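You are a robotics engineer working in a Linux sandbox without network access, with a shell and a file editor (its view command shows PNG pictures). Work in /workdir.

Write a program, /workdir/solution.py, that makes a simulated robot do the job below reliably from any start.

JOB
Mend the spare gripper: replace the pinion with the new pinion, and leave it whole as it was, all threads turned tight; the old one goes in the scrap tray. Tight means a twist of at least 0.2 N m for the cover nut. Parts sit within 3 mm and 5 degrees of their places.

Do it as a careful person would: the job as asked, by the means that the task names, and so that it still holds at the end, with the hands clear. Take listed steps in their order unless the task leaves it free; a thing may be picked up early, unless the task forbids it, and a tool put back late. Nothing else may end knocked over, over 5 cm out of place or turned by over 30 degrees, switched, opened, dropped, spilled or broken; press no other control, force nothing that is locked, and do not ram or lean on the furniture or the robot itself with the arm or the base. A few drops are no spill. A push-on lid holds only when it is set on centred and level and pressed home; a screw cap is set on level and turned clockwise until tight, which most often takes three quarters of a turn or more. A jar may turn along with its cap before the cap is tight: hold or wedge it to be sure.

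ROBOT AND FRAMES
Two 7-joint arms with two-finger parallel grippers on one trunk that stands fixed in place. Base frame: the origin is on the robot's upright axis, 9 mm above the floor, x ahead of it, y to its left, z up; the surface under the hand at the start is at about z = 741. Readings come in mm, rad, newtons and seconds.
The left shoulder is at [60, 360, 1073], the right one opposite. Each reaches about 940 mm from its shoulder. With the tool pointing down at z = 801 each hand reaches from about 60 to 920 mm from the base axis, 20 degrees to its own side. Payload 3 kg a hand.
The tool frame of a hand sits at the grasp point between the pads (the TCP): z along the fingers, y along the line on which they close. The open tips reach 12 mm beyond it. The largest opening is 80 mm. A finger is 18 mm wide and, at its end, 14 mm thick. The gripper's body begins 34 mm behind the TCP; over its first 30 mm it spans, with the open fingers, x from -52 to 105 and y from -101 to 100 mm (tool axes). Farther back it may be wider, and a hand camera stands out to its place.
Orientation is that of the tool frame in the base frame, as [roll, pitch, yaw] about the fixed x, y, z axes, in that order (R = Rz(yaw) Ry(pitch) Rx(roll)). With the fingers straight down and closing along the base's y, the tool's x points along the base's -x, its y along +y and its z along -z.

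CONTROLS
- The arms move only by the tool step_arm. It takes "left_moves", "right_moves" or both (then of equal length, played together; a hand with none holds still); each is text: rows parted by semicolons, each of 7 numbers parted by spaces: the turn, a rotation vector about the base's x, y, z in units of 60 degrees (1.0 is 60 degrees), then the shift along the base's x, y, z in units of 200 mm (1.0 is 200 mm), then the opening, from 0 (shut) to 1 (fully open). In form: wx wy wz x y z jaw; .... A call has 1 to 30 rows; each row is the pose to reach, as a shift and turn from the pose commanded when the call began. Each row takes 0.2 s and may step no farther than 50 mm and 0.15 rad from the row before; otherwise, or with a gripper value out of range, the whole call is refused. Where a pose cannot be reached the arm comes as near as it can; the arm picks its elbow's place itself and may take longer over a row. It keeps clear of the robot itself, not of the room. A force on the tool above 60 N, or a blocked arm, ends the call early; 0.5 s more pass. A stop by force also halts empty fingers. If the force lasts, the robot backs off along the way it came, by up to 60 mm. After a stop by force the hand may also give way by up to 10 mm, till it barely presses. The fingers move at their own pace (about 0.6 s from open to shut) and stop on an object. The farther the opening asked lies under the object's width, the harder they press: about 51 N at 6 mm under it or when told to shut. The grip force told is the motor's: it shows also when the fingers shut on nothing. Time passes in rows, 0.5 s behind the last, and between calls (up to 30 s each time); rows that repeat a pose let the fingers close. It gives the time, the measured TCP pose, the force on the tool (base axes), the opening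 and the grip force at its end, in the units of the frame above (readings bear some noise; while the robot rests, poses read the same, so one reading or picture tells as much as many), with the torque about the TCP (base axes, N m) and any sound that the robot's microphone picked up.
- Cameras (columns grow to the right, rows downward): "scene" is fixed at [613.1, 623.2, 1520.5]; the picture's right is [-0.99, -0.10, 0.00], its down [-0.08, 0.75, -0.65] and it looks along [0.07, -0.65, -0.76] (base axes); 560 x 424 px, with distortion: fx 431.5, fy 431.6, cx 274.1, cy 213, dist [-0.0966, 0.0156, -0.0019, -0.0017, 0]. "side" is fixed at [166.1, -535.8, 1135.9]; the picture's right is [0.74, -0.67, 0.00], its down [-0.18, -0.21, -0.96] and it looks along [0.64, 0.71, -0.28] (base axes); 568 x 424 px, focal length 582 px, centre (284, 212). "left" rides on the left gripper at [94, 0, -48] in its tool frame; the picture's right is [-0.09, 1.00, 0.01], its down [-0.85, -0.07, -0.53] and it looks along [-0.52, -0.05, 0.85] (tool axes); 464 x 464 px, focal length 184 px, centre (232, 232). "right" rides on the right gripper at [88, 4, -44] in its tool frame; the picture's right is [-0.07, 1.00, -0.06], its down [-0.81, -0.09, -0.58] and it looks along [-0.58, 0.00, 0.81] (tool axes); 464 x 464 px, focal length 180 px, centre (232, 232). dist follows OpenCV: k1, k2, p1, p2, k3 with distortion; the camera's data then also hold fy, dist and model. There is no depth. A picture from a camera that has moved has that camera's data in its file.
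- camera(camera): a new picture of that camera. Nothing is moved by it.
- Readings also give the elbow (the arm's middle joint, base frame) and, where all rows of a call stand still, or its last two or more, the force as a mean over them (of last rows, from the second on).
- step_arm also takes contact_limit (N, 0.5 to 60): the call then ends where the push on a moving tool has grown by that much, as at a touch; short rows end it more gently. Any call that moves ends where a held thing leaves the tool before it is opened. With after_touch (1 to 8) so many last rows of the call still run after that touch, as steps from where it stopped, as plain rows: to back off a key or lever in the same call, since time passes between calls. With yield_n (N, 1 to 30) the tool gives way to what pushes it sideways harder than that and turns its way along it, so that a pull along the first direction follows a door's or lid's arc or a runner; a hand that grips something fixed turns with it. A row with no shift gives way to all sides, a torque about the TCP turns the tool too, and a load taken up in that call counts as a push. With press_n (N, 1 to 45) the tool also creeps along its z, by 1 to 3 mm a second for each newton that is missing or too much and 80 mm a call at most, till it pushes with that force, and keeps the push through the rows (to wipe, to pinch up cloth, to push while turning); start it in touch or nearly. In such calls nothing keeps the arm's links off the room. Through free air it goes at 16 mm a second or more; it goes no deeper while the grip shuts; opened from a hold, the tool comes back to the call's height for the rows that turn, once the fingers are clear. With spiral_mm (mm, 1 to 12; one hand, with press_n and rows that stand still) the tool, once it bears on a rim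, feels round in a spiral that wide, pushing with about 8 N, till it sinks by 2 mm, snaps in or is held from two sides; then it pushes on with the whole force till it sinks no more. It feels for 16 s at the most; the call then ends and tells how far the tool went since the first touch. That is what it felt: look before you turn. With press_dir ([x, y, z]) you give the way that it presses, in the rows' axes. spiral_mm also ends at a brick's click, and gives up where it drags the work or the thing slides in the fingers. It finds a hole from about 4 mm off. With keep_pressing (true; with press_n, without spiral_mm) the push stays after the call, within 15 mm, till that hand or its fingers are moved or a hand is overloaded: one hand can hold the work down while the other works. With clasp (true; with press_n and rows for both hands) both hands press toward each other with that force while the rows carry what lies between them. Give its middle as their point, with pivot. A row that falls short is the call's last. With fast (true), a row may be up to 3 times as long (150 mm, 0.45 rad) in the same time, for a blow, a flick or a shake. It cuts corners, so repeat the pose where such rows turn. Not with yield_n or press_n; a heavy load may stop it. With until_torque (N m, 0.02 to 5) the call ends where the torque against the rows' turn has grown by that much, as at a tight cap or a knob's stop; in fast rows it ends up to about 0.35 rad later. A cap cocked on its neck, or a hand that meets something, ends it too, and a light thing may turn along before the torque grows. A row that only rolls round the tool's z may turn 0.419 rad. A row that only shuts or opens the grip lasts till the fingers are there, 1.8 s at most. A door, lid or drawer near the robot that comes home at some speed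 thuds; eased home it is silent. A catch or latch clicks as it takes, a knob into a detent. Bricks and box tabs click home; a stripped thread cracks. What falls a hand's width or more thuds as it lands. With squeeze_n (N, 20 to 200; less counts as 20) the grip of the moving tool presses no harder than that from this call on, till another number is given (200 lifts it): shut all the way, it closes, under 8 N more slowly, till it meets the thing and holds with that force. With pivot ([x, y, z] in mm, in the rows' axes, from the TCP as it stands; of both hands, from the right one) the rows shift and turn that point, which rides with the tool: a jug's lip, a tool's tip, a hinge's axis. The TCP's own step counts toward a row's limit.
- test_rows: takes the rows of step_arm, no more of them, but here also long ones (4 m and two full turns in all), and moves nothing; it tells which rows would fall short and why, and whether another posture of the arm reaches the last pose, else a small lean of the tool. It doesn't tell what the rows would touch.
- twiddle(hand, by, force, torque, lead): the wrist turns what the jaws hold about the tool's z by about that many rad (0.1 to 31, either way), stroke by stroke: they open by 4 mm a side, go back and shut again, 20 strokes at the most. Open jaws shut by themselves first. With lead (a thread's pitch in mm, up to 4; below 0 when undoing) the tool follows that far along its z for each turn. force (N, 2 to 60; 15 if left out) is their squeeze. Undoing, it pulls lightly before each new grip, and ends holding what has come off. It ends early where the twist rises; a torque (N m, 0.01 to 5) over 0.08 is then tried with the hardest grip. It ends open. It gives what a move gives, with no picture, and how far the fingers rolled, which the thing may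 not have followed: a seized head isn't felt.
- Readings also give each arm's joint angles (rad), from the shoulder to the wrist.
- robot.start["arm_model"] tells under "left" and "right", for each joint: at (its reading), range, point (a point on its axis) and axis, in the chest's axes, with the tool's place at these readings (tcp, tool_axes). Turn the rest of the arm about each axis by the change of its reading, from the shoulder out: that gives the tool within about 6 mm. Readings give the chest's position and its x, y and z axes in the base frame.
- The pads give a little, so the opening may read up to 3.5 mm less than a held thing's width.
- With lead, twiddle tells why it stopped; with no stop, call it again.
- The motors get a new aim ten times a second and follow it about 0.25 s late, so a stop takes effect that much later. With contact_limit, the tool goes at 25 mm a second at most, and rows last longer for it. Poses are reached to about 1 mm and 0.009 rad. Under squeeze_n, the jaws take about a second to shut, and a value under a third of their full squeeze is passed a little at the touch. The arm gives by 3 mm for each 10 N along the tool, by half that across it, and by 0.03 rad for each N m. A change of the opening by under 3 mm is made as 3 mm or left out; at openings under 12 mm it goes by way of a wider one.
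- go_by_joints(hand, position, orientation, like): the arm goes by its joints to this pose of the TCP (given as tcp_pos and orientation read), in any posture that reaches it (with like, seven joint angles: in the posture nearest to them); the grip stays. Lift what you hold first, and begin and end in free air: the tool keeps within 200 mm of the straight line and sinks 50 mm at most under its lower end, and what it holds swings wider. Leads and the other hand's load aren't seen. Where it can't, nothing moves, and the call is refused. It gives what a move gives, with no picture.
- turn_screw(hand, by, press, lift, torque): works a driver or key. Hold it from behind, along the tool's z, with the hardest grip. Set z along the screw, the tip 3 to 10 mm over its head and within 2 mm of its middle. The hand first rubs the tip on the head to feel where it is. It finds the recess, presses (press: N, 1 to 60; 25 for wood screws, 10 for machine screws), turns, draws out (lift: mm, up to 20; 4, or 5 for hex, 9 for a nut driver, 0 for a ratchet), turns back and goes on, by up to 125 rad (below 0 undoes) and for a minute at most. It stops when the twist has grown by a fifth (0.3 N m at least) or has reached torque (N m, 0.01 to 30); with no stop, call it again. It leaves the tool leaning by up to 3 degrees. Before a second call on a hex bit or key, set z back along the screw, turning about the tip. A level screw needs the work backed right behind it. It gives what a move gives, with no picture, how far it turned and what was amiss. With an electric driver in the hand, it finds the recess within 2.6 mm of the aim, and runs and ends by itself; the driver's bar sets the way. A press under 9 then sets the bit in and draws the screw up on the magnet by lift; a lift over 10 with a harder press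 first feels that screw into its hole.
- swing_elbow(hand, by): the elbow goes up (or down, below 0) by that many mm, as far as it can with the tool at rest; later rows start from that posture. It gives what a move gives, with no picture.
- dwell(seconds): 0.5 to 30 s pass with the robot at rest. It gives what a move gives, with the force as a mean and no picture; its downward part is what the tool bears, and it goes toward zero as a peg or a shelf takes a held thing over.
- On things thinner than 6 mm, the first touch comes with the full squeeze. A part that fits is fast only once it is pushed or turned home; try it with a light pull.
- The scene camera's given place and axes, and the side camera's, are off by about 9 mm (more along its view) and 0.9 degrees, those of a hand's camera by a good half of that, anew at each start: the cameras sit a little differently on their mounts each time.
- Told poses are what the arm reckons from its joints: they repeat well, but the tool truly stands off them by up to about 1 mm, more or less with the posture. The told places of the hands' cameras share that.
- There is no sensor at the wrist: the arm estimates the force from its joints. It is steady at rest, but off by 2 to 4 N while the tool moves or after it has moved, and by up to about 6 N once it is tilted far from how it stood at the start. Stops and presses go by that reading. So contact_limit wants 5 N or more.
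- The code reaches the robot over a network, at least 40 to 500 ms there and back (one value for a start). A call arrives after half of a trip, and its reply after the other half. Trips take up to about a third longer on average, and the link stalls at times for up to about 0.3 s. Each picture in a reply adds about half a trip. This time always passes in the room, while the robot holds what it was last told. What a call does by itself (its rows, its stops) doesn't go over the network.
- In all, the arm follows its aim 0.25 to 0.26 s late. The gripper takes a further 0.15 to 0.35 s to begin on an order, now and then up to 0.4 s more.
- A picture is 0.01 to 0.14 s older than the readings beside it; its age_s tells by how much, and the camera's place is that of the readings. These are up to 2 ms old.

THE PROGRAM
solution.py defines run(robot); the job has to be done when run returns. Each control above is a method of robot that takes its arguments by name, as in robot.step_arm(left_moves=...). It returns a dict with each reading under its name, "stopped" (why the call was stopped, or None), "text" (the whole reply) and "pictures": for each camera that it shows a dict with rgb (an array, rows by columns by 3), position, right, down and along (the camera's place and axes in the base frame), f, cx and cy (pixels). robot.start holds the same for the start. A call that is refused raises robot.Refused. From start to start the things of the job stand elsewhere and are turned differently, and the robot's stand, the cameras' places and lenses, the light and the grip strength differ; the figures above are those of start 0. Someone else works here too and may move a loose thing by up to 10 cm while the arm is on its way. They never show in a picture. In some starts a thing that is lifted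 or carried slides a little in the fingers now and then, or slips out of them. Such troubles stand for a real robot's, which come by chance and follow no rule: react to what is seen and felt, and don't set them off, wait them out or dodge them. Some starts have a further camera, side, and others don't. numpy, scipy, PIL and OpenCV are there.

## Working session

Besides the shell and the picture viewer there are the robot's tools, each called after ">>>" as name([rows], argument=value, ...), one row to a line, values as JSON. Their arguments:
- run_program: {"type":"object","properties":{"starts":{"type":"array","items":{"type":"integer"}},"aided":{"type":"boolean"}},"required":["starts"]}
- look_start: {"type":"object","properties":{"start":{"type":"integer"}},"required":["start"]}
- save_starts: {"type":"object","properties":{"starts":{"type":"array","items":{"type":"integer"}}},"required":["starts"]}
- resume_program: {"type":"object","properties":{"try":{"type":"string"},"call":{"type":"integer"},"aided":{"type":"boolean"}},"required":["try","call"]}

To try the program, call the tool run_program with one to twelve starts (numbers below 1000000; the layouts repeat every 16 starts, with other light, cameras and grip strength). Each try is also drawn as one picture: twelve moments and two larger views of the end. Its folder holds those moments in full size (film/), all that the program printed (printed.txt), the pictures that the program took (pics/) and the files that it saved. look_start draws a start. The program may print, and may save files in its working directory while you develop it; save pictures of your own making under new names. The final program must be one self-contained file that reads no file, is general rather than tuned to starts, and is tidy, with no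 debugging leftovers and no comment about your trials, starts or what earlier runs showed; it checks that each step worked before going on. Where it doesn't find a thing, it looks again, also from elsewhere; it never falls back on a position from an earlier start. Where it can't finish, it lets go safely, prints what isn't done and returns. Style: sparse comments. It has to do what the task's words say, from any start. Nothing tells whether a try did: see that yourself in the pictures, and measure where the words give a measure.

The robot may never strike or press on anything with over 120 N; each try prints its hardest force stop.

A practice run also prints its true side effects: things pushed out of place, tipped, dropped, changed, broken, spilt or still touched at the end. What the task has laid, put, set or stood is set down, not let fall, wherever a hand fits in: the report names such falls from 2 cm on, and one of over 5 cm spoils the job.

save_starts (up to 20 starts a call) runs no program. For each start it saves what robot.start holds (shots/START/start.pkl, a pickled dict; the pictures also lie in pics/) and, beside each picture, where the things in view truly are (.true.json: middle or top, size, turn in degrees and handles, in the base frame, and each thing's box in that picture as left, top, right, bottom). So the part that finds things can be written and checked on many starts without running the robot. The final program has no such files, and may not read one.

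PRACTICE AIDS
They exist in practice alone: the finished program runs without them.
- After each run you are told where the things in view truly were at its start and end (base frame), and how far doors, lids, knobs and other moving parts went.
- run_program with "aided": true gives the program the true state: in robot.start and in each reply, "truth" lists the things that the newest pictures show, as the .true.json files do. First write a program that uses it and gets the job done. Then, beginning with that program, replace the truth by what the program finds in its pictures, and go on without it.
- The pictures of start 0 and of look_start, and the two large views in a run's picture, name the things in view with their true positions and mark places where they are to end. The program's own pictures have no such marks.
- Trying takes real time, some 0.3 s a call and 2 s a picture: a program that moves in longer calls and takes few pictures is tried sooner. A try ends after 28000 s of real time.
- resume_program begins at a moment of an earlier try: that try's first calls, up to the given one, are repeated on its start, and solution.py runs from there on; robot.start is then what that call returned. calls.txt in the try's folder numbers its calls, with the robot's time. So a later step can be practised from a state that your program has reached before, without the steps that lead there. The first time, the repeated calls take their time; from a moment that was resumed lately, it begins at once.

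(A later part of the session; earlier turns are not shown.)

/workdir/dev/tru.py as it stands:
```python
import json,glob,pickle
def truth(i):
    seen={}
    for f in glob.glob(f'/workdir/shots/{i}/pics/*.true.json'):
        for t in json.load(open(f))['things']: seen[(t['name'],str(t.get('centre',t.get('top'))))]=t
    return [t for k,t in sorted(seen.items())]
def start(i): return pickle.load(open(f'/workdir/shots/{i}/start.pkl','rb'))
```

View /workdir/dev/m_scene0.png

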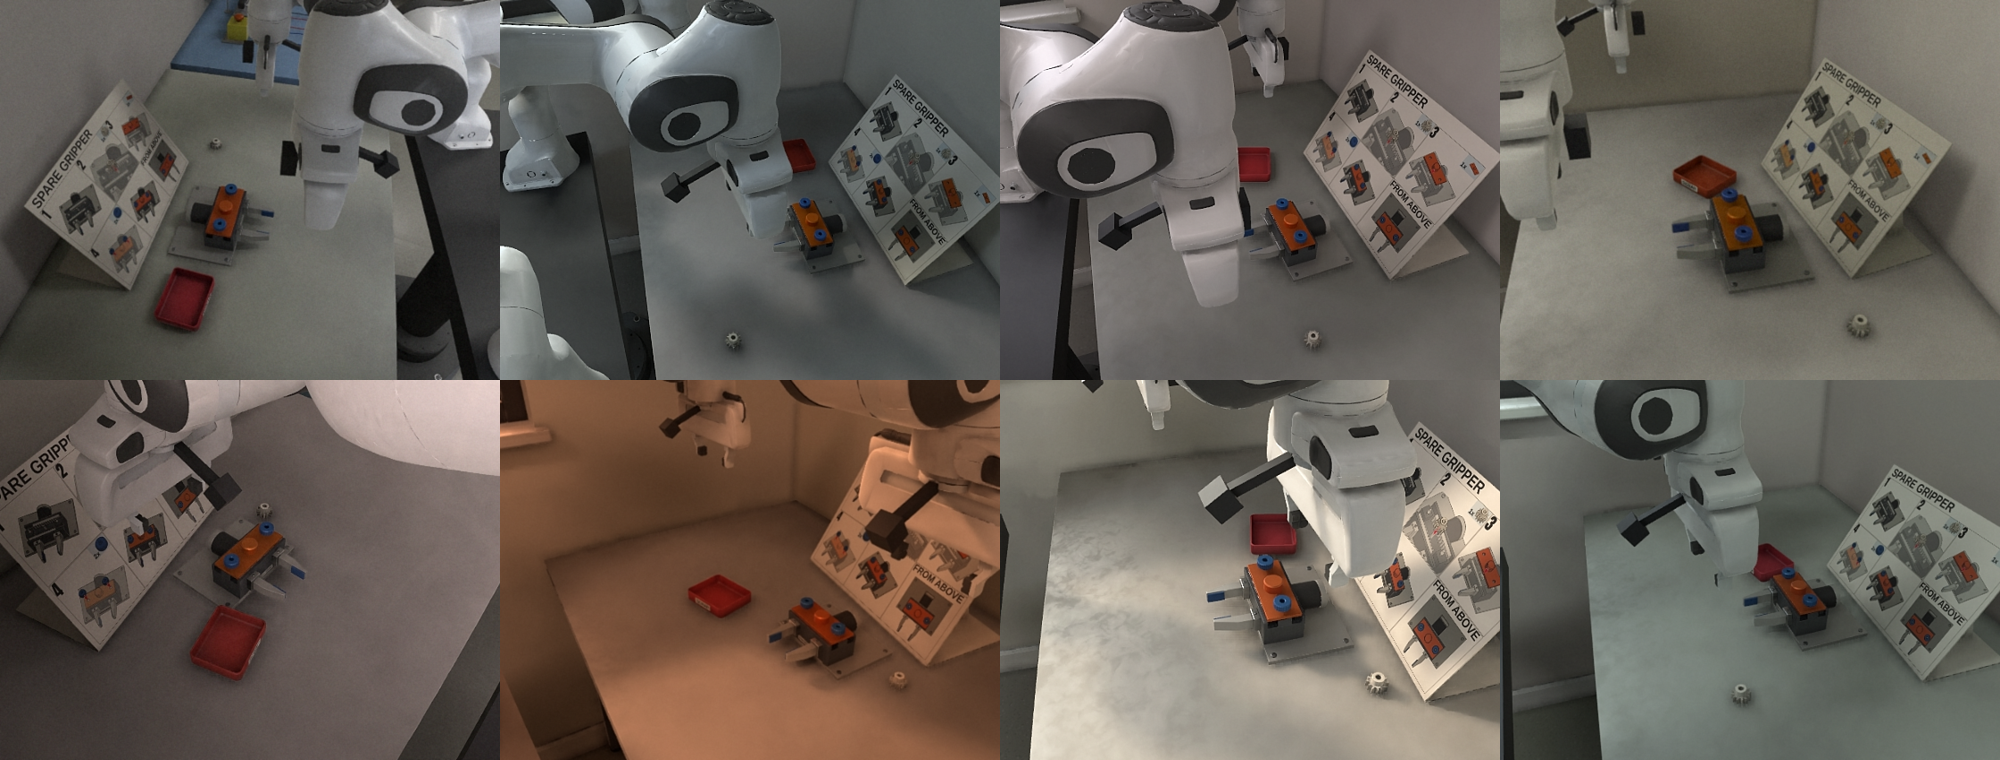

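View /workdir/dev/a.png

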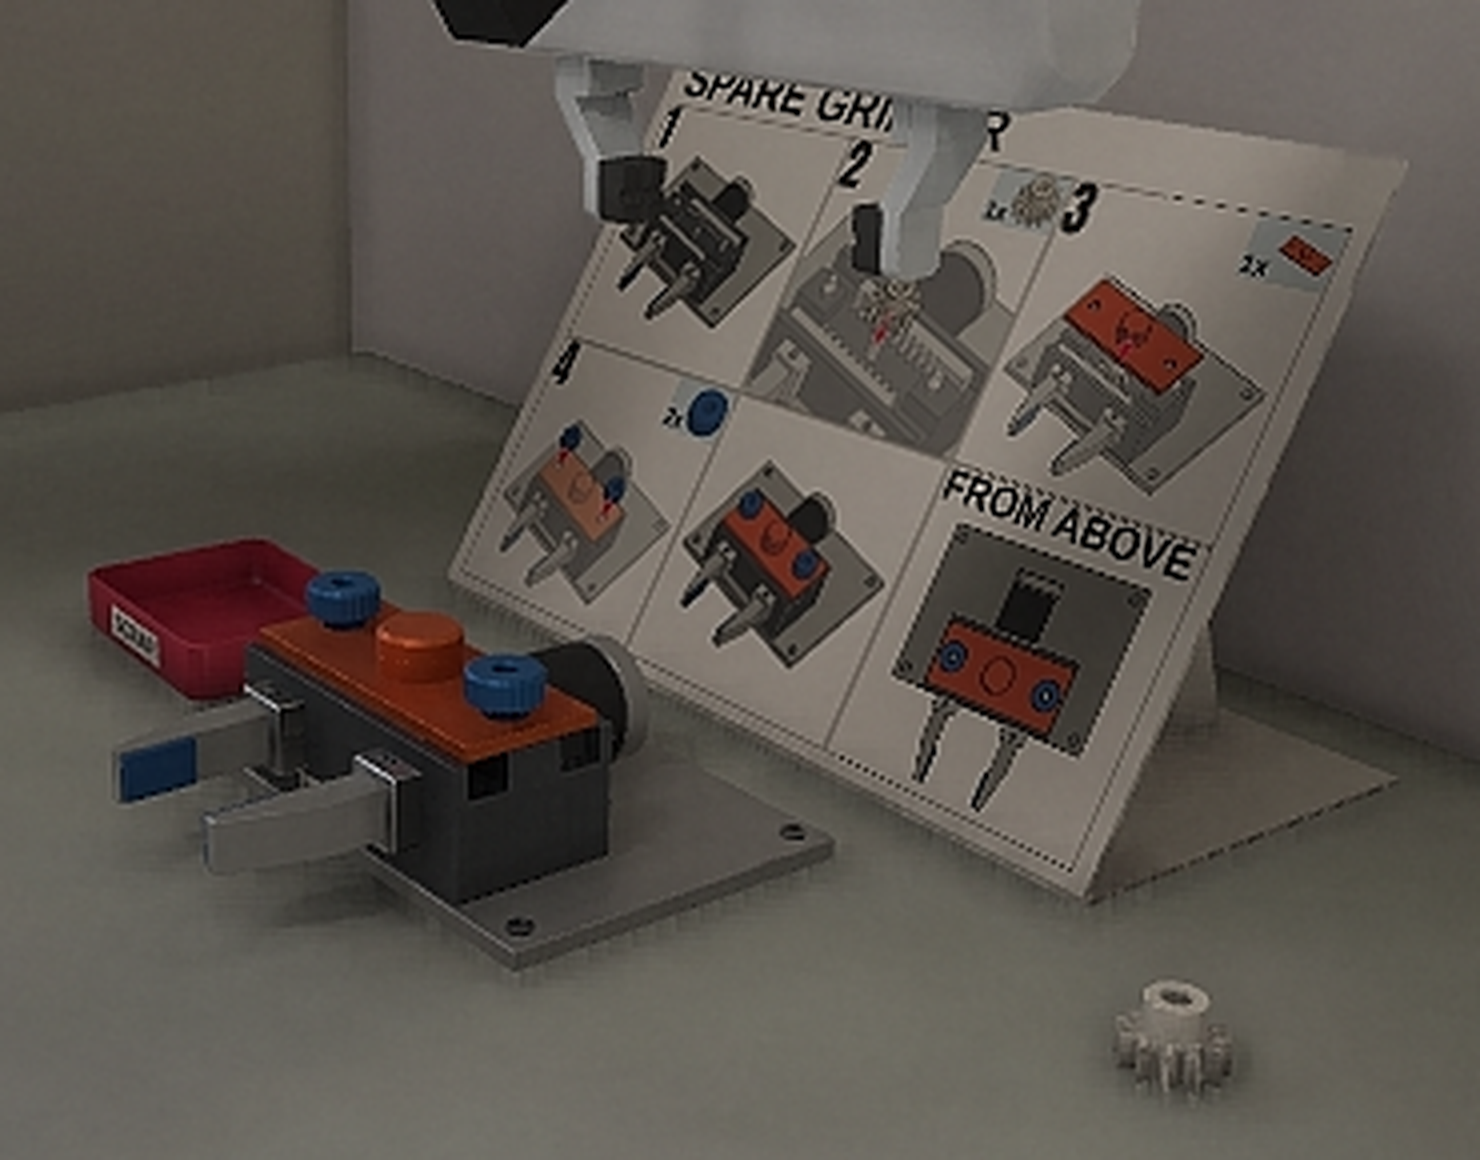

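>>> save_starts(starts=[16,17,18,19,20,21,22,23,24,25,26,27,28,29,30,31,1009,2010,3001,4003])

```text
shots/16: start.pkl, pics/000_scene.true.json, pics/000_right.true.json, pics/000_left.true.json, pics/000_side.true.json
shots/17: start.pkl, pics/000_scene.true.json, pics/000_right.true.json, pics/000_left.true.json, pics/000_side.true.json
shots/18: start.pkl, pics/000_scene.true.json, pics/000_right.true.json, pics/000_left.true.json, pics/000_side.true.json
shots/19: start.pkl, pics/000_scene.true.json, pics/000_right.true.json, pics/000_left.true.json, pics/000_side.true.json
shots/20: start.pkl, pics/000_scene.true.json, pics/000_right.true.json, pics/000_left.true.json, pics/000_side.true.json
shots/21: start.pkl, pics/000_scene.true.json, pics/000_right.true.json, pics/000_left.true.json, pics/000_side.true.json
shots/22: start.pkl, pics/000_scene.true.json, pics/000_right.true.json, pics/000_left.true.json, pics/000_side.true.json
shots/23: start.pkl, pics/000_scene.true.json, pics/000_right.true.json, pics/000_left.true.json, pics/000_side.true.json
shots/24: start.pkl, pics/000_scene.true.json, pics/000_right.true.json, pics/000_left.true.json, pics/000_side.true.json
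shots/25: start.pkl, pics/000_scene.true.json, pics/000_right.true.json, pics/000_left.true.json, pics/000_side.true.json
shots/26: start.pkl, pics/000_scene.true.json, pics/000_right.true.json, pics/000_left.true.json, pics/000_side.true.json
shots/27: start.pkl, pics/000_scene.true.json, pics/000_right.true.json, pics/000_left.true.json, pics/000_side.true.json
shots/28: start.pkl, pics/000_scene.true.json, pics/000_right.true.json, pics/000_left.true.json, pics/000_side.true.json
shots/29: start.pkl, pics/000_scene.true.json, pics/000_right.true.json, pics/000_left.true.json, pics/000_side.true.json
shots/30: start.pkl, pics/000_scene.true.json, pics/000_right.true.json, pics/000_left.true.json, pics/000_side.true.json
shots/31: start.pkl, pics/000_scene.true.json, pics/000_right.true.json, pics/000_left.true.json, pics/000_side.true.json
shots/1009: start.pkl, pics/000_scene.true.json, pics/000_right.true.json, pics/000_left.true.json, pics/000_side.true.json
shots/2010: start.pkl, pics/000_scene.true.json, pics/000_right.true.json, pics/000_left.true.json, pics/000_side.true.json
shots/3001: start.pkl, pics/000_scene.true.json, pics/000_right.true.json, pics/000_left.true.json, pics/000_side.true.json
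shots/4003: start.pkl, pics/000_scene.true.json, pics/000_right.true.json, pics/000_left.true.json, pics/000_side.true.json
```

```bash
cd /workdir; cat > dev/base0.py <<'E'
import math, pickle, json
import numpy as np
from scipy.spatial.transform import Rotation as Rot

def down(yaw, lean=0.0):
    """yaw 0: camera on the robot's side, jaws along y. lean>0 makes the camera look more straight down."""
    return Rot.from_euler('z', yaw).as_matrix() @ Rot.from_euler('y', lean).as_matrix() @ np.diag([-1., 1., -1.])

class Bot:
    def __init__(s, robot):
        s.r = robot; s.last = robot.start; s.n = 0; s.truth = robot.start.get('truth'); s.shots=[]
    def call(s, name, quiet=False, **k):
        o = getattr(s.r, name)(**k)
        if 'left_tcp_pos' in o: s.last = o
        if o.get('truth'): s.truth = o['truth']
        s.n += 1
        if not quiet:
            print('##', s.n, name, {a: b for a, b in k.items() if 'moves' not in a}, list(o.get('pictures', {})))
            print('\n'.join(l for l in o['text'].split('\n') if not any(w in l for w in ('elbow:', 'chest', s.skip))))
        return o
    skip='left_'
    def pose(s, h):
        return np.array(s.last[h + '_tcp_pos'], float), Rot.from_euler('xyz', s.last[h + '_orientation']).as_matrix()
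    def move(s, h, p=None, R=None, jaw=None, step=40, hold=0, quiet=True, **k):
        p0, R0 = s.pose(h)
        p = p0 if p is None else np.array(p, float); R = R0 if R is None else R
        if jaw is not None: s.jaw = jaw
        w = Rot.from_matrix(R @ R0.T).as_rotvec(); d = p - p0
        n = max(1, math.ceil(np.linalg.norm(d) / step), math.ceil(np.linalg.norm(w) / 0.14))
        rows = [list(w * i / n / (math.pi / 3)) + list(d * i / n / 200) + [s.jaw / 80] for i in range(1, n + 1)]
        rows += [rows[-1]] * hold
        return s.call('step_arm', quiet=quiet, **{h + '_moves': ';'.join(' '.join('%.5f' % v for v in r) for r in rows)}, **k)
    jaw = 80
    def shot(s, cam):
        o = s.call('camera', quiet=True, camera=cam)
        p = dict(o['pictures'][cam]); p['cam']=cam
        if cam in('left','right'): p['tcp'], p['R'] = s.pose(cam); p['width']=s.last[cam+'_width']
        p['truth']=o.get('truth')
        s.shots.append(p); pickle.dump(s.shots, open('shots.pkl','wb'))
        return p
    def things(s, name):
        return [t for t in s.truth if t['name'] == name]
E
cat dev/base0.py > solution.py; cat >> solution.py <<'E'
def run(robot):
    b = Bot(robot); h='right'
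    print(b.truth)
    cov = b.things('gear cover')[0]; c = np.array(cov['centre']); yaw = math.radians(cov['yaw']+90)
    nuts = sorted(b.things('cover nut'), key=lambda t: t['centre'][1])
    pin = np.array(b.things('new pinion')[0]['centre'])
    o=b.move(h, c+[40,0,130], down(yaw,-0.5), quiet=False); b.shot(h)
    print(o.keys())
    b.move(h, c+[0,0,60], down(yaw)); b.shot(h)
    b.move(h, pin+[0,0,120], down(0)); b.move(h, pin+[0,0,35], down(0)); b.shot(h)
    b.move(h, pin+[30,0,35], down(0,0.3)); b.shot(h)
    b.move(h, pin+[0,0,130], down(0))
    n = np.array(nuts[0]['centre'])
    b.move(h, n+[0,0,50], down(yaw+math.pi/2), jaw=45, quiet=False); b.shot(h)
    b.move(h, n+[0,0,8], down(yaw+math.pi/2), quiet=False); b.shot(h)
    o=b.call('camera', camera='side'); print(o.keys())
    b.call('twiddle', hand=h, by=-6.28, force=40, lead=-1.5, torque=1.0); b.shot(h); print(b.truth)
    b.call('twiddle', hand=h, by=-31, force=30, lead=-1.5); b.shot(h); print(b.truth)
    b.shot('side')
E
```

```text
(no output)
```

>>> run_program(starts=[0], aided=true)

```text
start 0: the program ran to its end; ended at 122 s after 20 calls; force stops 0; side effects: the hand isn't clear of gr cover; picture: runs/003_start0/film.png
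truly, at the start (base frame, mm): new pinion middle [771.0, -201.0, 753.0], turned 56.0 degrees; gear cover middle [704.0, 82.0, 814.0], turned -97.0 degrees; cover nut middle [710.0, 135.0, 818.0], turned 62.0 degrees; cover nut middle [697.0, 29.0, 817.0], turned -97.0 degrees; scrap tray inside top [765.0, 286.0, 745.0], turned -100.0 degrees; scrap tray middle [765.0, 286.0, 755.0], turned -100.0 degrees; gripper leaflet middle [955.0, 64.0, 869.0], turned -98.0 degrees
truly, at the end (base frame, mm): new pinion middle [771.0, -201.0, 753.0], turned 56.0 degrees; gear cover middle [704.0, 82.0, 814.0], turned -97.0 degrees; cover nut middle [710.0, 135.0, 818.0], turned 62.0 degrees; cover nut middle [697.0, 29.0, 822.0], turned 63.0 degrees; scrap tray inside top [765.0, 286.0, 745.0], turned -100.0 degrees; gripper leaflet middle [955.0, 64.0, 869.0], turned -98.0 degrees; scrap tray middle [765.0, 286.0, 755.0], turned -100.0 degrees
5, 0.39, -1.43]
right_torque: [-0.09, -0.07, -0.01]
right_width: 43.7
right_finger_force: 0.0
right_joint angles: [0.349, 0.946, 0.279, 1.29, -0.279, 0.942, -0.771]
fingers rolled: -6.283
strokes: 4
[{'name': 'new pinion', 'centre': [771.0, -201.0, 753.0], 'size': [36.0, 36.0, 24.0], 'yaw': 56.0, 'tilt': 0, 'foot_top_z': [741.0, 765.0]}, {'name': 'gear cover', 'centre': [704.0, 82.0, 814.0], 'size': [140.0, 58.0, 23.0], 'yaw': -97.0, 'tilt': 0, 'foot_top_z': [803.0, 825.0]}, {'name': 'cover nut', 'centre': [710.0, 135.0, 818.0], 'size': [29.0, 29.0, 17.0], 'yaw': 62.0, 'tilt': 0, 'foot_top_z': [809.0, 827.0]}, {'name': 'cover nut', 'centre': [697.0, 29.0, 819.0], 'size': [29.0, 29.0, 17.0], 'yaw': -97.0, 'tilt': 0, 'foot_top_z': [810.0, 827.0]}, {'name': 'scrap tray inside', 'top': [765.0, 286.0, 745.0], 'size': [108.0, 84.0],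 'yaw': -100.0}, {'name': 'gripper leaflet', 'centre': [955.0, 64.0, 869.0], 'size': [405.0, 186.0, 256.0], 'yaw': -98.0, 'tilt': 0, 'foot_top_z': [741.0, 997.0]}, {'name': 'scrap tray', 'centre': [765.0, 286.0, 755.0], 'size': [120.0, 95.0, 28.0], 'yaw': -100.0, 'tilt': 0, 'foot_top_z': [741.0, 769.0]}]
## 18 twiddle {'hand': 'right', 'by': -31, 'force': 30, 'lead': -1.5} []
t: 121.3
right_tcp_pos: [697.3, 28.3, 829.2]
right_orientation: [3.138, 0.013, 1.098]
right_force: [-2.1, 0.0, -2.0]
right_mean force: [-2.29, -0.16, -1.84]
right_torque: [0.03, -0.16, -0.03]
right_width: 44.0
right_finger_force: 0.0
right_joint angles: [0.112, 1.056, 0.66, 1.251, -0.67, 1.059, -3.388]
fingers rolled: -15.359
strokes: 6
[{'name': 'new pinion', 'centre': [771.0, -201.0, 753.0], 'size': [36.0, 36.0, 24.0], 'yaw': 56.0, 'tilt': 0, 'foot_top_z': [741.0, 765.0]}, {'name': 'gear cover', 'centre': [704.0, 82.0, 814.0], 'size': [140.0, 58.0, 23.0], 'yaw': -97.0, 'tilt': 0, 'foot_top_z': [803.0, 825.0]}, {'name': 'cover nut', 'centre': [710.0, 135.0, 818.0], 'size': [29.0, 29.0, 17.0], 'yaw': 62.0, 'tilt': 0, 'foot_top_z': [809.0, 827.0]}, {'name': 'cover nut', 'centre': [697.0, 29.0, 822.0], 'size': [29.0, 29.0, 17.0], 'yaw': 63.0, 'tilt': 0, 'foot_top_z': [813.0, 831.0]}, {'name': 'scrap tray inside', 'top': [765.0, 286.0, 745.0], 'size': [108.0, 84.0], 'yaw': -100.0}, {'name': 'gripper leaflet', 'centre': [955.0, 64.0, 869.0], 'size': [405.0, 186.0, 256.0], 'yaw': -98.0, 'tilt': 0, 'foot_top_z': [741.0, 997.0]}, {'name': 'scrap tray', 'centre': [765.0, 286.0, 755.0], 'size': [120.0, 95.0, 28.0], 'yaw': -100.0, 'tilt': 0, 'foot_top_z': [741.0, 769.0]}]
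```

```bash
cd /workdir; ls runs/003_start0 runs/003_start0/pics; cut -c1-400 runs/003_start0/printed.txt; cut -c1-200 runs/003_start0/calls.txt; cd dev; python3 -c "
from tru import *
for i in [0,16,1,17,1009,9,25,3001,10,26,2010,3,19,4003]:
    s=start(i)
    print(i,s['left_tcp_pos'],list(s['pictures']),[(t['name'][:9],t['centre'],t['size'][0],t['yaw']) for t in truth(i) if t['name'] in('gear cover','new pinion','scrap tray')])
"
```

```text
runs/003_start0:
calls.txt
film
film.png
pics
printed.txt
shots.pkl
solution.py

runs/003_start0/pics:
000_left.json
000_left.png
000_right.json
000_right.png
000_scene.json
000_scene.png
000_side.json
000_side.png
002_right.json
002_right.png
005_right.json
005_right.png
008_right.json
008_right.png
011_right.json
011_right.png
014_right.json
014_right.png
017_right.json
017_right.png
018_side.json
018_side.png
021_right.json
021_right.png
024_right.json
024_right.png
025_side.json
025_side.png
[{'name': 'new pinion', 'centre': [771.0, -201.0, 753.0], 'size': [36.0, 36.0, 24.0], 'yaw': 56.0, 'tilt': 0, 'foot_top_z': [741.0, 765.0]}, {'name': 'gear cover', 'centre': [704.0, 82.0, 814.0], 'size': [140.0, 58.0, 23.0], 'yaw': -97.0, 'tilt': 0, 'foot_top_z': [803.0, 825.0]}, {'name': 'cover nut', 'centre': [710.0, 135.0, 818.0], 'size': [29.0, 29.0, 17.0], 'yaw': 62.0, 'tilt': 0, 'foot_top_z'
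## 1 step_arm {} []
t: 2.7
right_tcp_pos: [744.6, 81.7, 944.5]
right_orientation: [-3.136, 0.501, 3.023]
right_force: [-1.3, 3.0, -0.6]
right_torque: [-0.42, -0.07, -0.22]
right_width: 80.1
right_finger_force: 0.0
right_joint angles: [0.677, 0.824, -0.089, 1.279, -0.424, 0.71, 1.026]
right joints allow a turn about the tool's z of: [1.396, -4.887]
dict_keys(['stopped', 'text', 't', 'left_tcp_pos', 'left_orientation', 'left_force', 'left_torque', 'left_width', 'left_finger_force', 'left_joint angles', 'left_elbow', 'right_tcp_pos', 'right_orientation', 'right_force', 'right_torque', 'right_width', 'right_finger_force', 'right_joint angles', 'right_elbow', "right joints allow a turn about the tool's z of", 'chest position', 'chest axes', 'tru
## 11 step_arm {} []
t: 15.2
right_tcp_pos: [697.6, 29.4, 866.8]
right_orientation: [3.14, -0.005, -1.697]
right_force: [-1.2, -0.2, -0.6]
right_torque: [0.04, -0.27, 0.09]
right_width: 45.1
right_finger_force: 0.1
right_joint angles: [0.291, 0.904, 0.374, 1.276, -0.346, 1.03, -0.731]
right joints allow a turn about the tool's z of: [3.142, -3.142]
## 13 step_arm {} []
t: 16.4
right_tcp_pos: [696.7, 29.0, 824.6]
right_orientation: [3.142, 0.004, -1.691]
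right_force: [-1.4, 0.8, 0.0]
right_torque: [-0.12, -0.08, 0.08]
right_width: 45.1
right_finger_force: 0.0
right_joint angles: [0.295, 0.963, 0.36, 1.286, -0.358, 0.951, -0.731]
right joints allow a turn about the tool's z of: [3.142, -3.142]
## 15 camera {'camera': 'side'} ['side']
taken
dict_keys(['stopped', 'text', 'taken', 'truth', 'pictures'])
## 16 twiddle {'hand': 'right', 'by': -6.28, 'force': 40, 'lead': -1.5, 'torque': 1.0} []
t: 54.0
right_tcp_pos: [697.1, 28.5, 825.9]
right_orientation: [3.142, 0.002, -1.69]
right_force: [-0.9, 0.5, -1.3]
right_mean force: [-0.85, 0.39, -1.43]
right_torque: [-0.09, -0.07, -0.01]
right_width: 43.7
right_finger_force: 0.0
right_joint angles: [0.349, 0.946, 0.279, 1.29, -0.279, 0.942, -0.771]
fingers rolled: -6.283
strokes: 4
[{'name': 'new pinion', 'centre': [771.0, -201.0, 753.0], 'size': [36.0, 36.0, 24.0], 'yaw': 56.0, 'tilt': 0, 'foot_top_z': [741.0, 765.0]}, {'name': 'gear cover', 'centre': [704.0, 82.0, 814.0], 'size': [140.0, 58.0, 23.0], 'yaw': -97.0, 'tilt': 0, 'foot_top_z': [803.0, 825.0]}, {'name': 'cover nut', 'centre': [710.0, 135.0, 818.0], 'size': [29.0, 29.0, 17.0], 'yaw': 62.0, 'tilt': 0, 'foot_top_z'
## 18 twiddle {'hand': 'right', 'by': -31, 'force': 30, 'lead': -1.5} []
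t: 121.3
right_tcp_pos: [697.3, 28.3, 829.2]
right_orientation: [3.138, 0.013, 1.098]
right_force: [-2.1, 0.0, -2.0]
right_mean force: [-2.29, -0.16, -1.84]
right_torque: [0.03, -0.16, -0.03]
right_width: 44.0
right_finger_force: 0.0
right_joint angles: [0.112, 1.056, 0.66, 1.251, -0.67, 1.059, -3.388]
fingers rolled: -15.359
strokes: 6
[{'name': 'new pinion', 'centre': [771.0, -201.0, 753.0], 'size': [36.0, 36.0, 24.0], 'yaw': 56.0, 'tilt': 0, 'foot_top_z': [741.0, 765.0]}, {'name': 'gear cover', 'centre': [704.0, 82.0, 814.0], 'size': [140.0, 58.0, 23.0], 'yaw': -97.0, 'tilt': 0, 'foot_top_z': [803.0, 825.0]}, {'name': 'cover nut', 'centre': [710.0, 135.0, 818.0], 'size': [29.0, 29.0, 17.0], 'yaw': 62.0, 'tilt': 0, 'foot_top_z'
1 2.7 s step_arm
2 2.9 s camera
3 5.1 s step_arm
4 5.2 s camera
5 7.5 s step_arm
6 8.8 s step_arm
7 8.9 s camera
8 10.7 s step_arm
9 10.8 s camera
10 12.3 s step_arm
11 15.2 s step_arm
12 15.3 s camera
13 16.4 s step_arm
14 16.5 s camera
15 16.7 s camera
16 54.0 s twiddle
17 54.1 s camera
18 121.3 s twiddle
19 121.4 s camera
20 121.6 s camera
0 [543.8, 242.9, 1082.1] ['scene', 'right', 'left', 'side'] [('gear cove', [704.0, 82.0, 814.0], 140.0, -97.0), ('new pinio', [771.0, -201.0, 753.0], 36.0, 56.0), ('scrap tra', [765.0, 286.0, 755.0], 120.0, -100.0)]
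16 [577.3, 267.5, 1040.1] ['scene', 'right', 'left', 'side'] [('gear cove', [704.0, 82.0, 814.0], 140.0, -97.0), ('new pinio', [771.0, -201.0, 753.0], 36.0, 56.0), ('scrap tra', [765.0, 286.0, 755.0], 120.0, -100.0)]
1 [406.1, 60.6, 1089.2] ['scene', 'right', 'left', 'side'] [('gear cove', [645.0, -155.0, 814.0], 131.0, -96.0), ('new pinio', [379.0, -340.0, 757.0], 33.0, 132.0)]
17 [688.9, 119.2, 1022.0] ['scene', 'right', 'left', 'side'] [('gear cove', [645.0, -155.0, 814.0], 131.0, -96.0), ('new pinio', [379.0, -340.0, 757.0], 33.0, 132.0), ('scrap tra', [732.0, 120.0, 759.0], 117.0, -97.0)]
1009 [654.7, 103.7, 1057.5] ['scene', 'right', 'left', 'side'] [('gear cove', [645.0, -155.0, 814.0], 131.0, -96.0), ('new pinio', [379.0, -340.0, 757.0], 33.0, 132.0), ('scrap tra', [732.0, 120.0, 759.0], 117.0, -97.0)]
9 [488.4, 318.3, 1082.8] ['scene', 'right', 'left', 'side'] [('gear cove', [801.0, 112.0, 830.0], 141.0, -83.0), ('new pinio', [657.0, -96.0, 768.0], 36.0, 23.0)]
25 [461.0, 238.7, 1086.5] ['scene', 'right', 'left', 'side'] [('gear cove', [801.0, 112.0, 830.0], 141.0, -83.0), ('new pinio', [657.0, -96.0, 768.0], 36.0, 23.0)]
3001 [456.0, 239.0, 1075.4] ['scene', 'right', 'left', 'side'] [('gear cove', [801.0, 112.0, 830.0], 141.0, -83.0), ('new pinio', [657.0, -96.0, 768.0], 36.0, 23.0)]
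10 [604.7, 147.5, 1082.9] ['scene', 'right', 'left', 'side'] [('gear cove', [753.0, -95.0, 828.0], 141.0, -92.0), ('new pinio', [754.0, -375.0, 767.0], 36.0, 178.0), ('scrap tra', [859.0, 134.0, 769.0], 111.0, -69.0)]
26 [524.1, 130.0, 1060.1] ['scene', 'right', 'left', 'side'] [('gear cove', [753.0, -95.0, 828.0], 141.0, -92.0), ('new pinio', [754.0, -375.0, 767.0], 36.0, 178.0), ('scrap tra', [859.0, 134.0, 769.0], 111.0, -69.0)]
2010 [679.0, 154.0, 1059.1] ['scene', 'right', 'left', 'side'] [('gear cove', [753.0, -95.0, 828.0], 141.0, -92.0), ('new pinio', [754.0, -375.0, 767.0], 36.0, 178.0), ('scrap tra', [859.0, 134.0, 769.0], 111.0, -69.0)]
3 [526.4, 192.0, 1037.2] ['scene', 'right', 'left', 'side'] [('gear cove', [697.0, -84.0, 828.0], 144.0, -90.0), ('new pinio', [842.0, -313.0, 765.0], 37.0, 180.0), ('scrap tra', [680.0, 144.0, 766.0], 116.0, -54.0)]
19 [564.2, 215.3, 1081.7] ['scene', 'right', 'left', 'side'] [('gear cove', [697.0, -84.0, 828.0], 144.0, -90.0), ('new pinio', [842.0, -313.0, 765.0], 37.0, 180.0), ('scrap tra', [680.0, 144.0, 766.0], 116.0, -54.0)]
4003 [584.2, 172.1, 1083.2] ['scene', 'right', 'left', 'side'] [('gear cove', [697.0, -84.0, 828.0], 144.0, -90.0), ('new pinio', [842.0, -313.0, 765.0], 37.0, 180.0), ('scrap tra', [680.0, 144.0, 766.0], 116.0, -54.0)]
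```

```bash
cd /workdir; cat > dev/mont.py <<'E'
import sys,pickle,glob
from PIL import Image
d=sys.argv[1]; idx=[int(a) for a in sys.argv[2:]]
S=pickle.load(open(d+'/shots.pkl','rb'))
if not idx: idx=range(len(S))
n=len(idx); c=min(4,n) if n>4 else min(2,n); sz=464 if n>4 else 800
M=Image.new('RGB',(c*sz,((n+c-1)//c)*sz))
for j,i in enumerate(idx): M.paste(Image.fromarray(S[i]['rgb']).resize((sz,sz),Image.LANCZOS),((j%c)*sz,(j//c)*sz))
M.save('/workdir/dev/a.png')
E
python3 dev/mont.py runs/003_start0 0 1 2 3 4 5 7 8
```

```text
(no output)
```

View /workdir/dev/a.png

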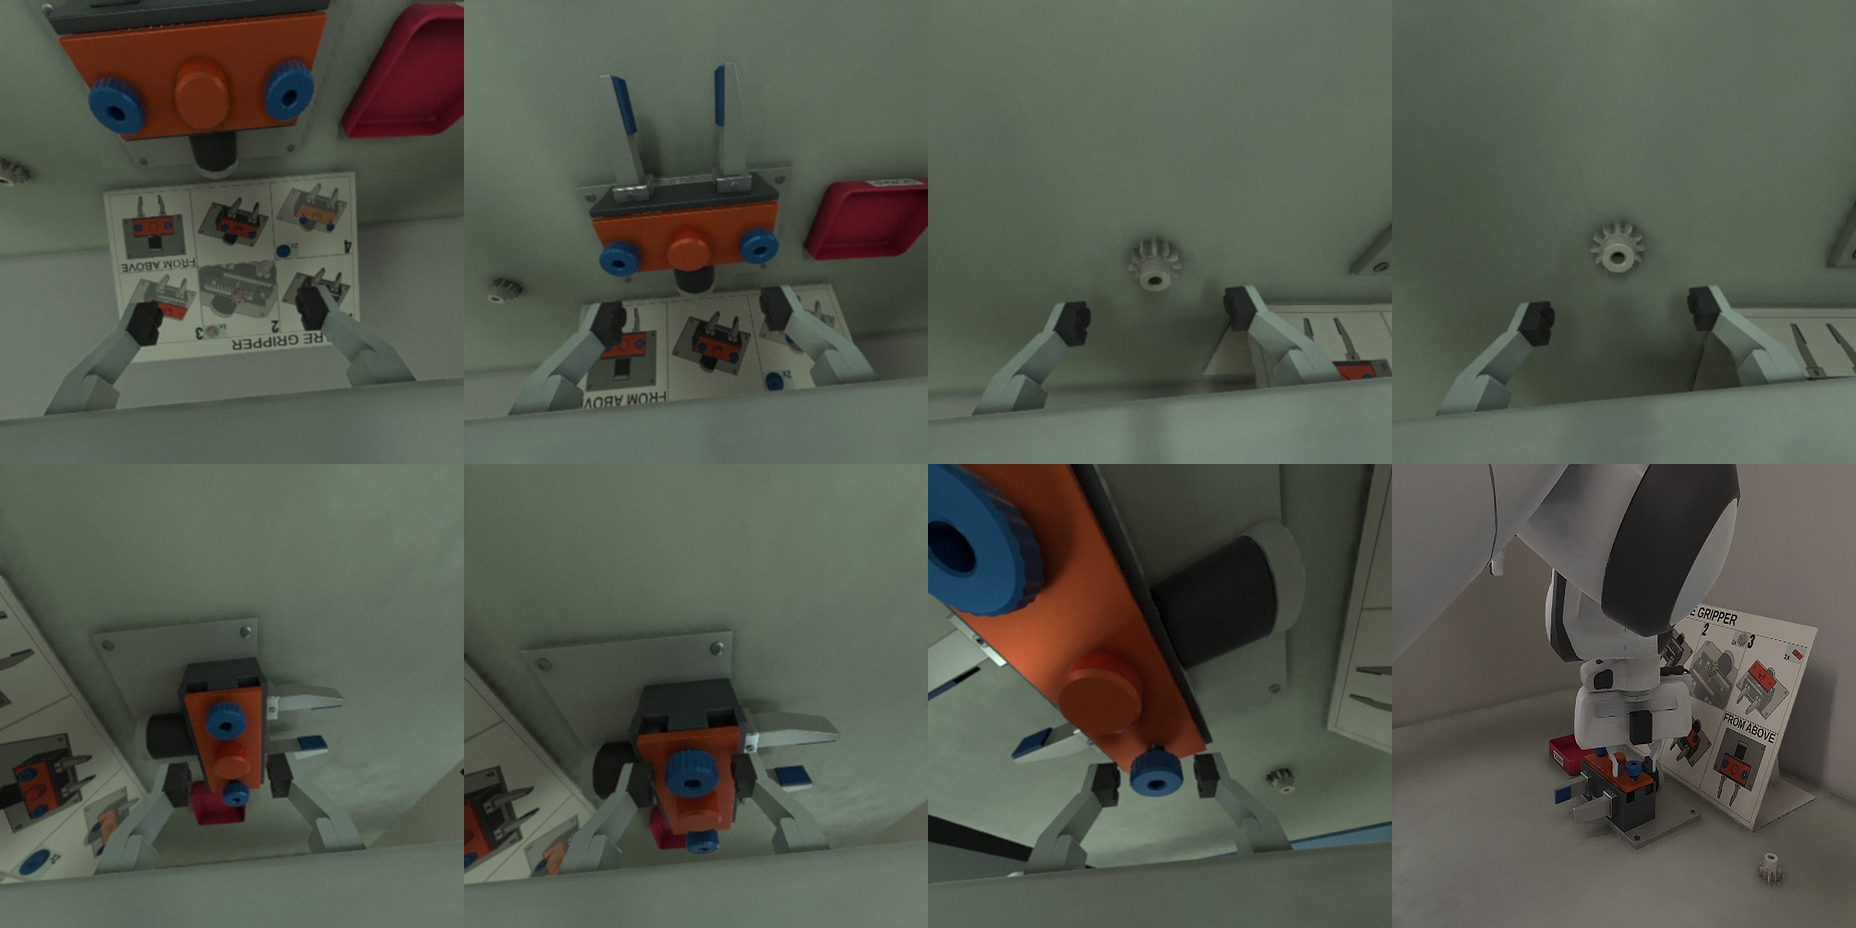

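```bash
cd /workdir; python3 - <<'E'
s=open('dev/base0.py').read()
s=s.replace("print('\\n'.join(l for l in o['text'].split('\\n') if not any(w in l for w in ('elbow:', 'chest', s.skip))))","print('   ', o['stopped'], '|', ' | '.join(l.replace('right_','') for l in o['text'].split('\\n') if not any(w in l for w in ('elbow:', 'chest', 'joint', s.skip))))")
s+='''    def tr(s, *names):
        print('   T', [(t['name'], t.get('centre'), t['yaw'], t.get('tilt'), t.get('foot_top_z'), t['size']) for t in s.truth if any(n in t['name'] for n in names)])
'''
open('dev/base0.py','w').write(s)
E
cat dev/base0.py > solution.py; cat >> solution.py <<'E'
def run(robot):
    b = Bot(robot); h='right'
    for i in range(3):
        o=b.call('twiddle', hand=h, by=-31, force=20, lead=-1.5); b.shot(h); b.tr('nut')
        if o['right_width']<33: break
E
```

```text
(no output)
```

>>> resume_program(try="runs/003_start0", call=18, aided=true)

```text
start 0: the program ran to its end; ended at 153 s after 2 calls; force stops 0; side effects: gr nut1 is still touched; picture: runs/004_start0/film.png
truly, at the start (base frame, mm): new pinion middle [771.0, -201.0, 753.0], turned 56.0 degrees; gear cover middle [704.0, 82.0, 814.0], turned -97.0 degrees; cover nut middle [710.0, 135.0, 818.0], turned 62.0 degrees; cover nut middle [697.0, 29.0, 817.0], turned -97.0 degrees; scrap tray inside top [765.0, 286.0, 745.0], turned -100.0 degrees; scrap tray middle [765.0, 286.0, 755.0], turned -100.0 degrees; gripper leaflet middle [955.0, 64.0, 869.0], turned -98.0 degrees
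truly, at the end (base frame, mm): new pinion middle [771.0, -201.0, 753.0], turned 56.0 degrees; gear cover middle [704.0, 82.0, 814.0], turned -97.0 degrees; cover nut middle [710.0, 135.0, 818.0], turned 62.0 degrees; cover nut middle [697.0, 28.0, 828.0], turned 62.0 degrees; scrap tray inside top [765.0, 286.0, 745.0], turned -100.0 degrees; gripper leaflet middle [955.0, 64.0, 869.0], turned -98.0 degrees; scrap tray middle [765.0, 286.0, 755.0], turned -100.0 degrees
## 1 twiddle {'hand': 'right', 'by': -31, 'force': 20, 'lead': -1.5} []
    it has come off its thread and is still held | t: 153.2 | tcp_pos: [697.1, 27.9, 835.8] | orientation: [3.131, 0.014, 1.098] | force: [-0.2, 0.3, -2.4] | torque: [-0.03, 0.04, -0.03] | width: 28.3 | finger_force: 16.1 | fingers rolled: -6.283 | strokes: 3 | stopped: it has come off its thread and is still held
   T [('cover nut', [710.0, 135.0, 818.0], 62.0, 0, [809.0, 827.0], [29.0, 29.0, 17.0]), ('cover nut', [697.0, 28.0, 828.0], 62.0, 0, [819.0, 837.0], [29.0, 29.0, 17.0])]
```

```bash
cd /workdir; cat dev/base0.py > solution.py; cat >> solution.py <<'E'
def run(robot):
    b = Bot(robot); h='right'; b.jaw=0
    yaw=math.radians(-7); c=np.array([703.6,82,814])
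    p,R=b.pose(h)
    b.move(h,p+[0,0,25],quiet=False); b.shot(h)
    b.move(h,p+[0,0,50],down(2.4),quiet=False)
    b.move(h,p+[0,0,25],down(0.6),quiet=False); b.shot(h)
    b.move(h,[560,-60,870])
    b.move(h,[560,-60,770])
    b.move(h,[560,-60,750],step=2,contact_limit=6,quiet=False); b.shot(h); b.tr('nut')
    b.move(h,jaw=45,quiet=False)
    b.move(h,[560,-60,790]); b.shot(h); b.tr('nut')
    b.move(h,[560,-60,880])
    n=np.array([710,135,818.])
    b.move(h, n+[0,0,50], down(yaw+math.pi/2), jaw=45)
    b.move(h, n+[0,0,8], down(yaw+math.pi/2), quiet=False)
    for i in range(4):
        o=b.call('twiddle', hand=h, by=-31, force=20, lead=-1.5, torque=1.0); b.shot(h); b.tr('nut')
        if o['right_width']<33: break
    b.jaw=0
    p,R=b.pose(h)
    b.move(h,p+[0,0,50],quiet=False); print(b.last['text'])
E
```

```text
(no output)
```

>>> resume_program(try="runs/004_start0", call=20, aided=true)

```text
start 0: the program ran to its end; ended at 180 s after 18 calls; force stops 0; side effects: none; picture: runs/005_start0/film.png
truly, at the start (base frame, mm): new pinion middle [771.0, -201.0, 753.0], turned 56.0 degrees; gear cover middle [704.0, 82.0, 814.0], turned -97.0 degrees; cover nut middle [710.0, 135.0, 818.0], turned 62.0 degrees; cover nut middle [697.0, 29.0, 817.0], turned -97.0 degrees; scrap tray inside top [765.0, 286.0, 745.0], turned -100.0 degrees; scrap tray middle [765.0, 286.0, 755.0], turned -100.0 degrees; gripper leaflet middle [955.0, 64.0, 869.0], turned -98.0 degrees
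truly, at the end (base frame, mm): new pinion middle [771.0, -201.0, 753.0], turned 56.0 degrees; gear cover middle [704.0, 82.0, 814.0], turned -97.0 degrees; cover nut middle [710.0, 135.0, 818.0], turned 62.0 degrees; cover nut middle [561.0, -60.0, 750.0], turned -146.0 degrees; scrap tray inside top [765.0, 286.0, 745.0], turned -100.0 degrees; scrap tray middle [765.0, 286.0, 755.0], turned -100.0 degrees; gripper leaflet middle [955.0, 64.0, 869.0], turned -98.0 degrees
-60.1, 758.1] | orientation: [3.14, -0.002, -2.543] | force: [-0.7, 1.2, -1.5] | mean force: [-0.73, 1.19, -1.42] | torque: [-0.09, -0.02, -0.02] | width: 44.8 | finger_force: 0.0
   T [('cover nut', [710.0, 135.0, 818.0], 62.0, 0, [809.0, 827.0], [29.0, 29.0, 17.0]), ('cover nut', [561.0, -60.0, 750.0], -146.0, 0, [741.0, 759.0], [29.0, 29.0, 17.0])]
## 15 step_arm {} []
    None | t: 174.2 | tcp_pos: [703.2, 127.6, 856.1] | orientation: [3.142, 0.002, -1.723] | force: [-0.9, 0.4, -0.2] | torque: [-0.04, -0.18, 0.07] | width: 44.8 | finger_force: 0.1 | right hand out of reach, approached as far as the arm can: row 1 (row 1: the arm is stretched; short by 10.0 mm and 0.0 rad)
## 16 twiddle {'hand': 'right', 'by': -31, 'force': 20, 'lead': -1.5, 'torque': 1.0} []
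    the jaws are shut, and hold nothing | t: 178.4 | tcp_pos: [703.4, 127.6, 856.3] | orientation: [3.142, 0.002, -1.723] | force: [-0.8, 0.5, 0.0] | mean force: [-0.81, 0.4, -0.2] | torque: [-0.05, -0.17, 0.07] | width: 0.0 | finger_force: 38.4 | fingers rolled: 0.0 | strokes: 0 | stopped: the jaws are shut, and hold nothing
   T [('cover nut', [710.0, 135.0, 818.0], 62.0, 0, [809.0, 827.0], [29.0, 29.0, 17.0]), ('cover nut', [561.0, -60.0, 750.0], -146.0, 0, [741.0, 759.0], [29.0, 29.0, 17.0])]
## 18 step_arm {} []
    None | t: 179.5 | tcp_pos: [703.1, 127.2, 864.8] | orientation: [3.14, 0.002, -1.723] | force: [-1.6, 0.2, -0.3] | torque: [0.0, -0.22, -0.02] | width: 0.0 | finger_force: 37.6 | right hand out of reach, approached as far as the arm can: row 1 (row 1: the arm would meet the other arm; short by 17.0 mm and 0.0 rad)
t: 179.5
left_tcp_pos: [543.5, 243.1, 1082.2]
left_orientation: [3.142, 0.0, 3.138]
left_force: [0.9, 0.6, -0.3]
left_torque: [0.06, 0.16, -0.38]
left_width: 80.1
left_finger_force: 0.0
left_joint angles: [0.122, -0.157, 0.11, 2.22, 0.019, 1.079, 0.218]
left_elbow: [89.9, 347.0, 1397.9]
right_tcp_pos: [703.1, 127.2, 864.8]
right_orientation: [3.14, 0.002, -1.723]
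right_force: [-1.6, 0.2, -0.3]
right_torque: [0.0, -0.22, -0.02]
right_width: 0.0
right_finger_force: 37.6
right_joint angles: [0.536, 1.328, 0.401, 0.483, -0.396, 1.367, -0.696]
right_elbow: [323.0, -165.9, 1074.9]
right hand out of reach, approached as far as the arm can: row 1 (row 1: the arm would meet the other arm; short by 17.0 mm and 0.0 rad)
right joints allow a turn about the tool's z of: [0.349, -2.967]
chest position: [-0.1, 0.1, 1072.9]
chest axes: [[1.0, 0.0, 0.0], [0.0, 1.0, 0.0], [0.0, 0.0, 1.0]]
```

```bash
cd /workdir; cut -c1-330 runs/005_start0/printed.txt | head -12; cat dev/base0.py > solution.py; cat >> solution.py <<'E'
def run(robot):
    b = Bot(robot); h='right'; b.jaw=80
    yaw=math.radians(-7); c=np.array([703.6,82,814])
    b.move(h,[550,-300,950],down(0))
    h='left'; b.skip='right_'
    n=np.array([710,135,818.])
    b.move(h, n+[0,0,50], down(yaw), jaw=45)
    b.move(h, n+[0,0,8], down(yaw), quiet=False); print(b.last['text'])
    for i in range(4):
        o=b.call('twiddle', hand=h, by=-31, force=20, lead=-1.5, torque=1.0); b.tr('nut')
        if o[h+'_width']<33: break
    b.jaw=0
    p,R=b.pose(h)
    b.move(h,p+[0,0,50],quiet=False); print(b.last['text'])
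    y=math.atan2(-R[0,1],R[1,1]); print(y)
    b.move(h,None,down(y/2)); b.move(h,None,down(0))
    b.move(h,[560,200,880])
    b.move(h,[560,200,770])
    b.move(h,[560,200,750],step=2,contact_limit=6,quiet=False)
    b.move(h,jaw=55)
    b.move(h,[560,200,880])
    b.move(h,c+[0,0,60],down(yaw)); b.shot(h)
    b.move(h,c+[0,0,9],quiet=False); b.move(h,jaw=0,quiet=False); b.shot(h)
    b.move(h,c+[0,0,30],step=4,contact_limit=20,quiet=False); b.shot(h); b.tr('cover','pinion')
    b.move(h,c+[0,0,70],quiet=False); b.shot(h); b.tr('cover','pinion')
    b.move(h,[480,330,890]); b.move(h,[480,330,775])
    b.move(h,[480,330,750],step=2,contact_limit=6,quiet=False)
    b.move(h,jaw=55)
    b.move(h,[480,330,810]); b.shot(h); b.tr('cover','pinion')
    b.move(h,[480,330,890])
    b.move(h,c+[0,0,50],jaw=80); b.shot(h)
    b.move(h,c+[70,0,35]); b.shot(h); b.tr('')
    b.move(h,c+[0,0,50],jaw=40)
    b.shot('side')
E
```

```text
## 1 step_arm {} []
    None | t: 154.2 | tcp_pos: [697.3, 27.6, 860.9] | orientation: [3.131, 0.014, 1.096] | force: [-0.4, -0.1, -2.7] | torque: [0.05, -0.08, -0.18] | width: 27.7 | finger_force: 48.3
## 3 step_arm {} []
    None | t: 157.8 | tcp_pos: [696.7, 28.8, 885.1] | orientation: [-3.14, 0.002, -0.742] | force: [-0.8, 0.5, -1.9] | torque: [0.08, -0.14, 0.02] | width: 27.7 | finger_force: 48.2
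## 4 step_arm {} []
    None | t: 161.1 | tcp_pos: [696.9, 28.1, 860.6] | orientation: [-3.14, -0.001, -2.534] | force: [-0.9, 0.7, -0.1] | torque: [0.05, -0.02, 0.04] | width: 27.7 | finger_force: 48.6
## 8 step_arm {'contact_limit': 6} []
    stopped in row 9 (right hand): the force on the tool changed by as much as was asked; the commanded pose now lies on the row's line, as far along as the tool got | t: 166.6 | tcp_pos: [560.5, -59.1, 758.1] | orientation: [3.14, -0.002, -2.543] | force: [-0.5, 1.2, -1.0] | torque: [-0.06, -0.13, 0.09] | width: 27.7 | finger_f
   T [('cover nut', [710.0, 135.0, 818.0], 62.0, 0, [809.0, 827.0], [29.0, 29.0, 17.0]), ('cover nut', [560.0, -59.0, 750.0], -146.0, 1, [741.0, 759.0], [29.0, 29.0, 17.0])]
## 10 step_arm {} []
    None | t: 168.0 | tcp_pos: [560.6, -60.1, 758.1] | orientation: [3.14, -0.002, -2.543] | force: [-0.7, 1.2, -1.5] | mean force: [-0.73, 1.19, -1.42] | torque: [-0.09, -0.02, -0.02] | width: 44.8 | finger_force: 0.0
   T [('cover nut', [710.0, 135.0, 818.0], 62.0, 0, [809.0, 827.0], [29.0, 29.0, 17.0]), ('cover nut', [561.0, -60.0, 750.0], -146.0, 0, [741.0, 759.0], [29.0, 29.0, 17.0])]
```

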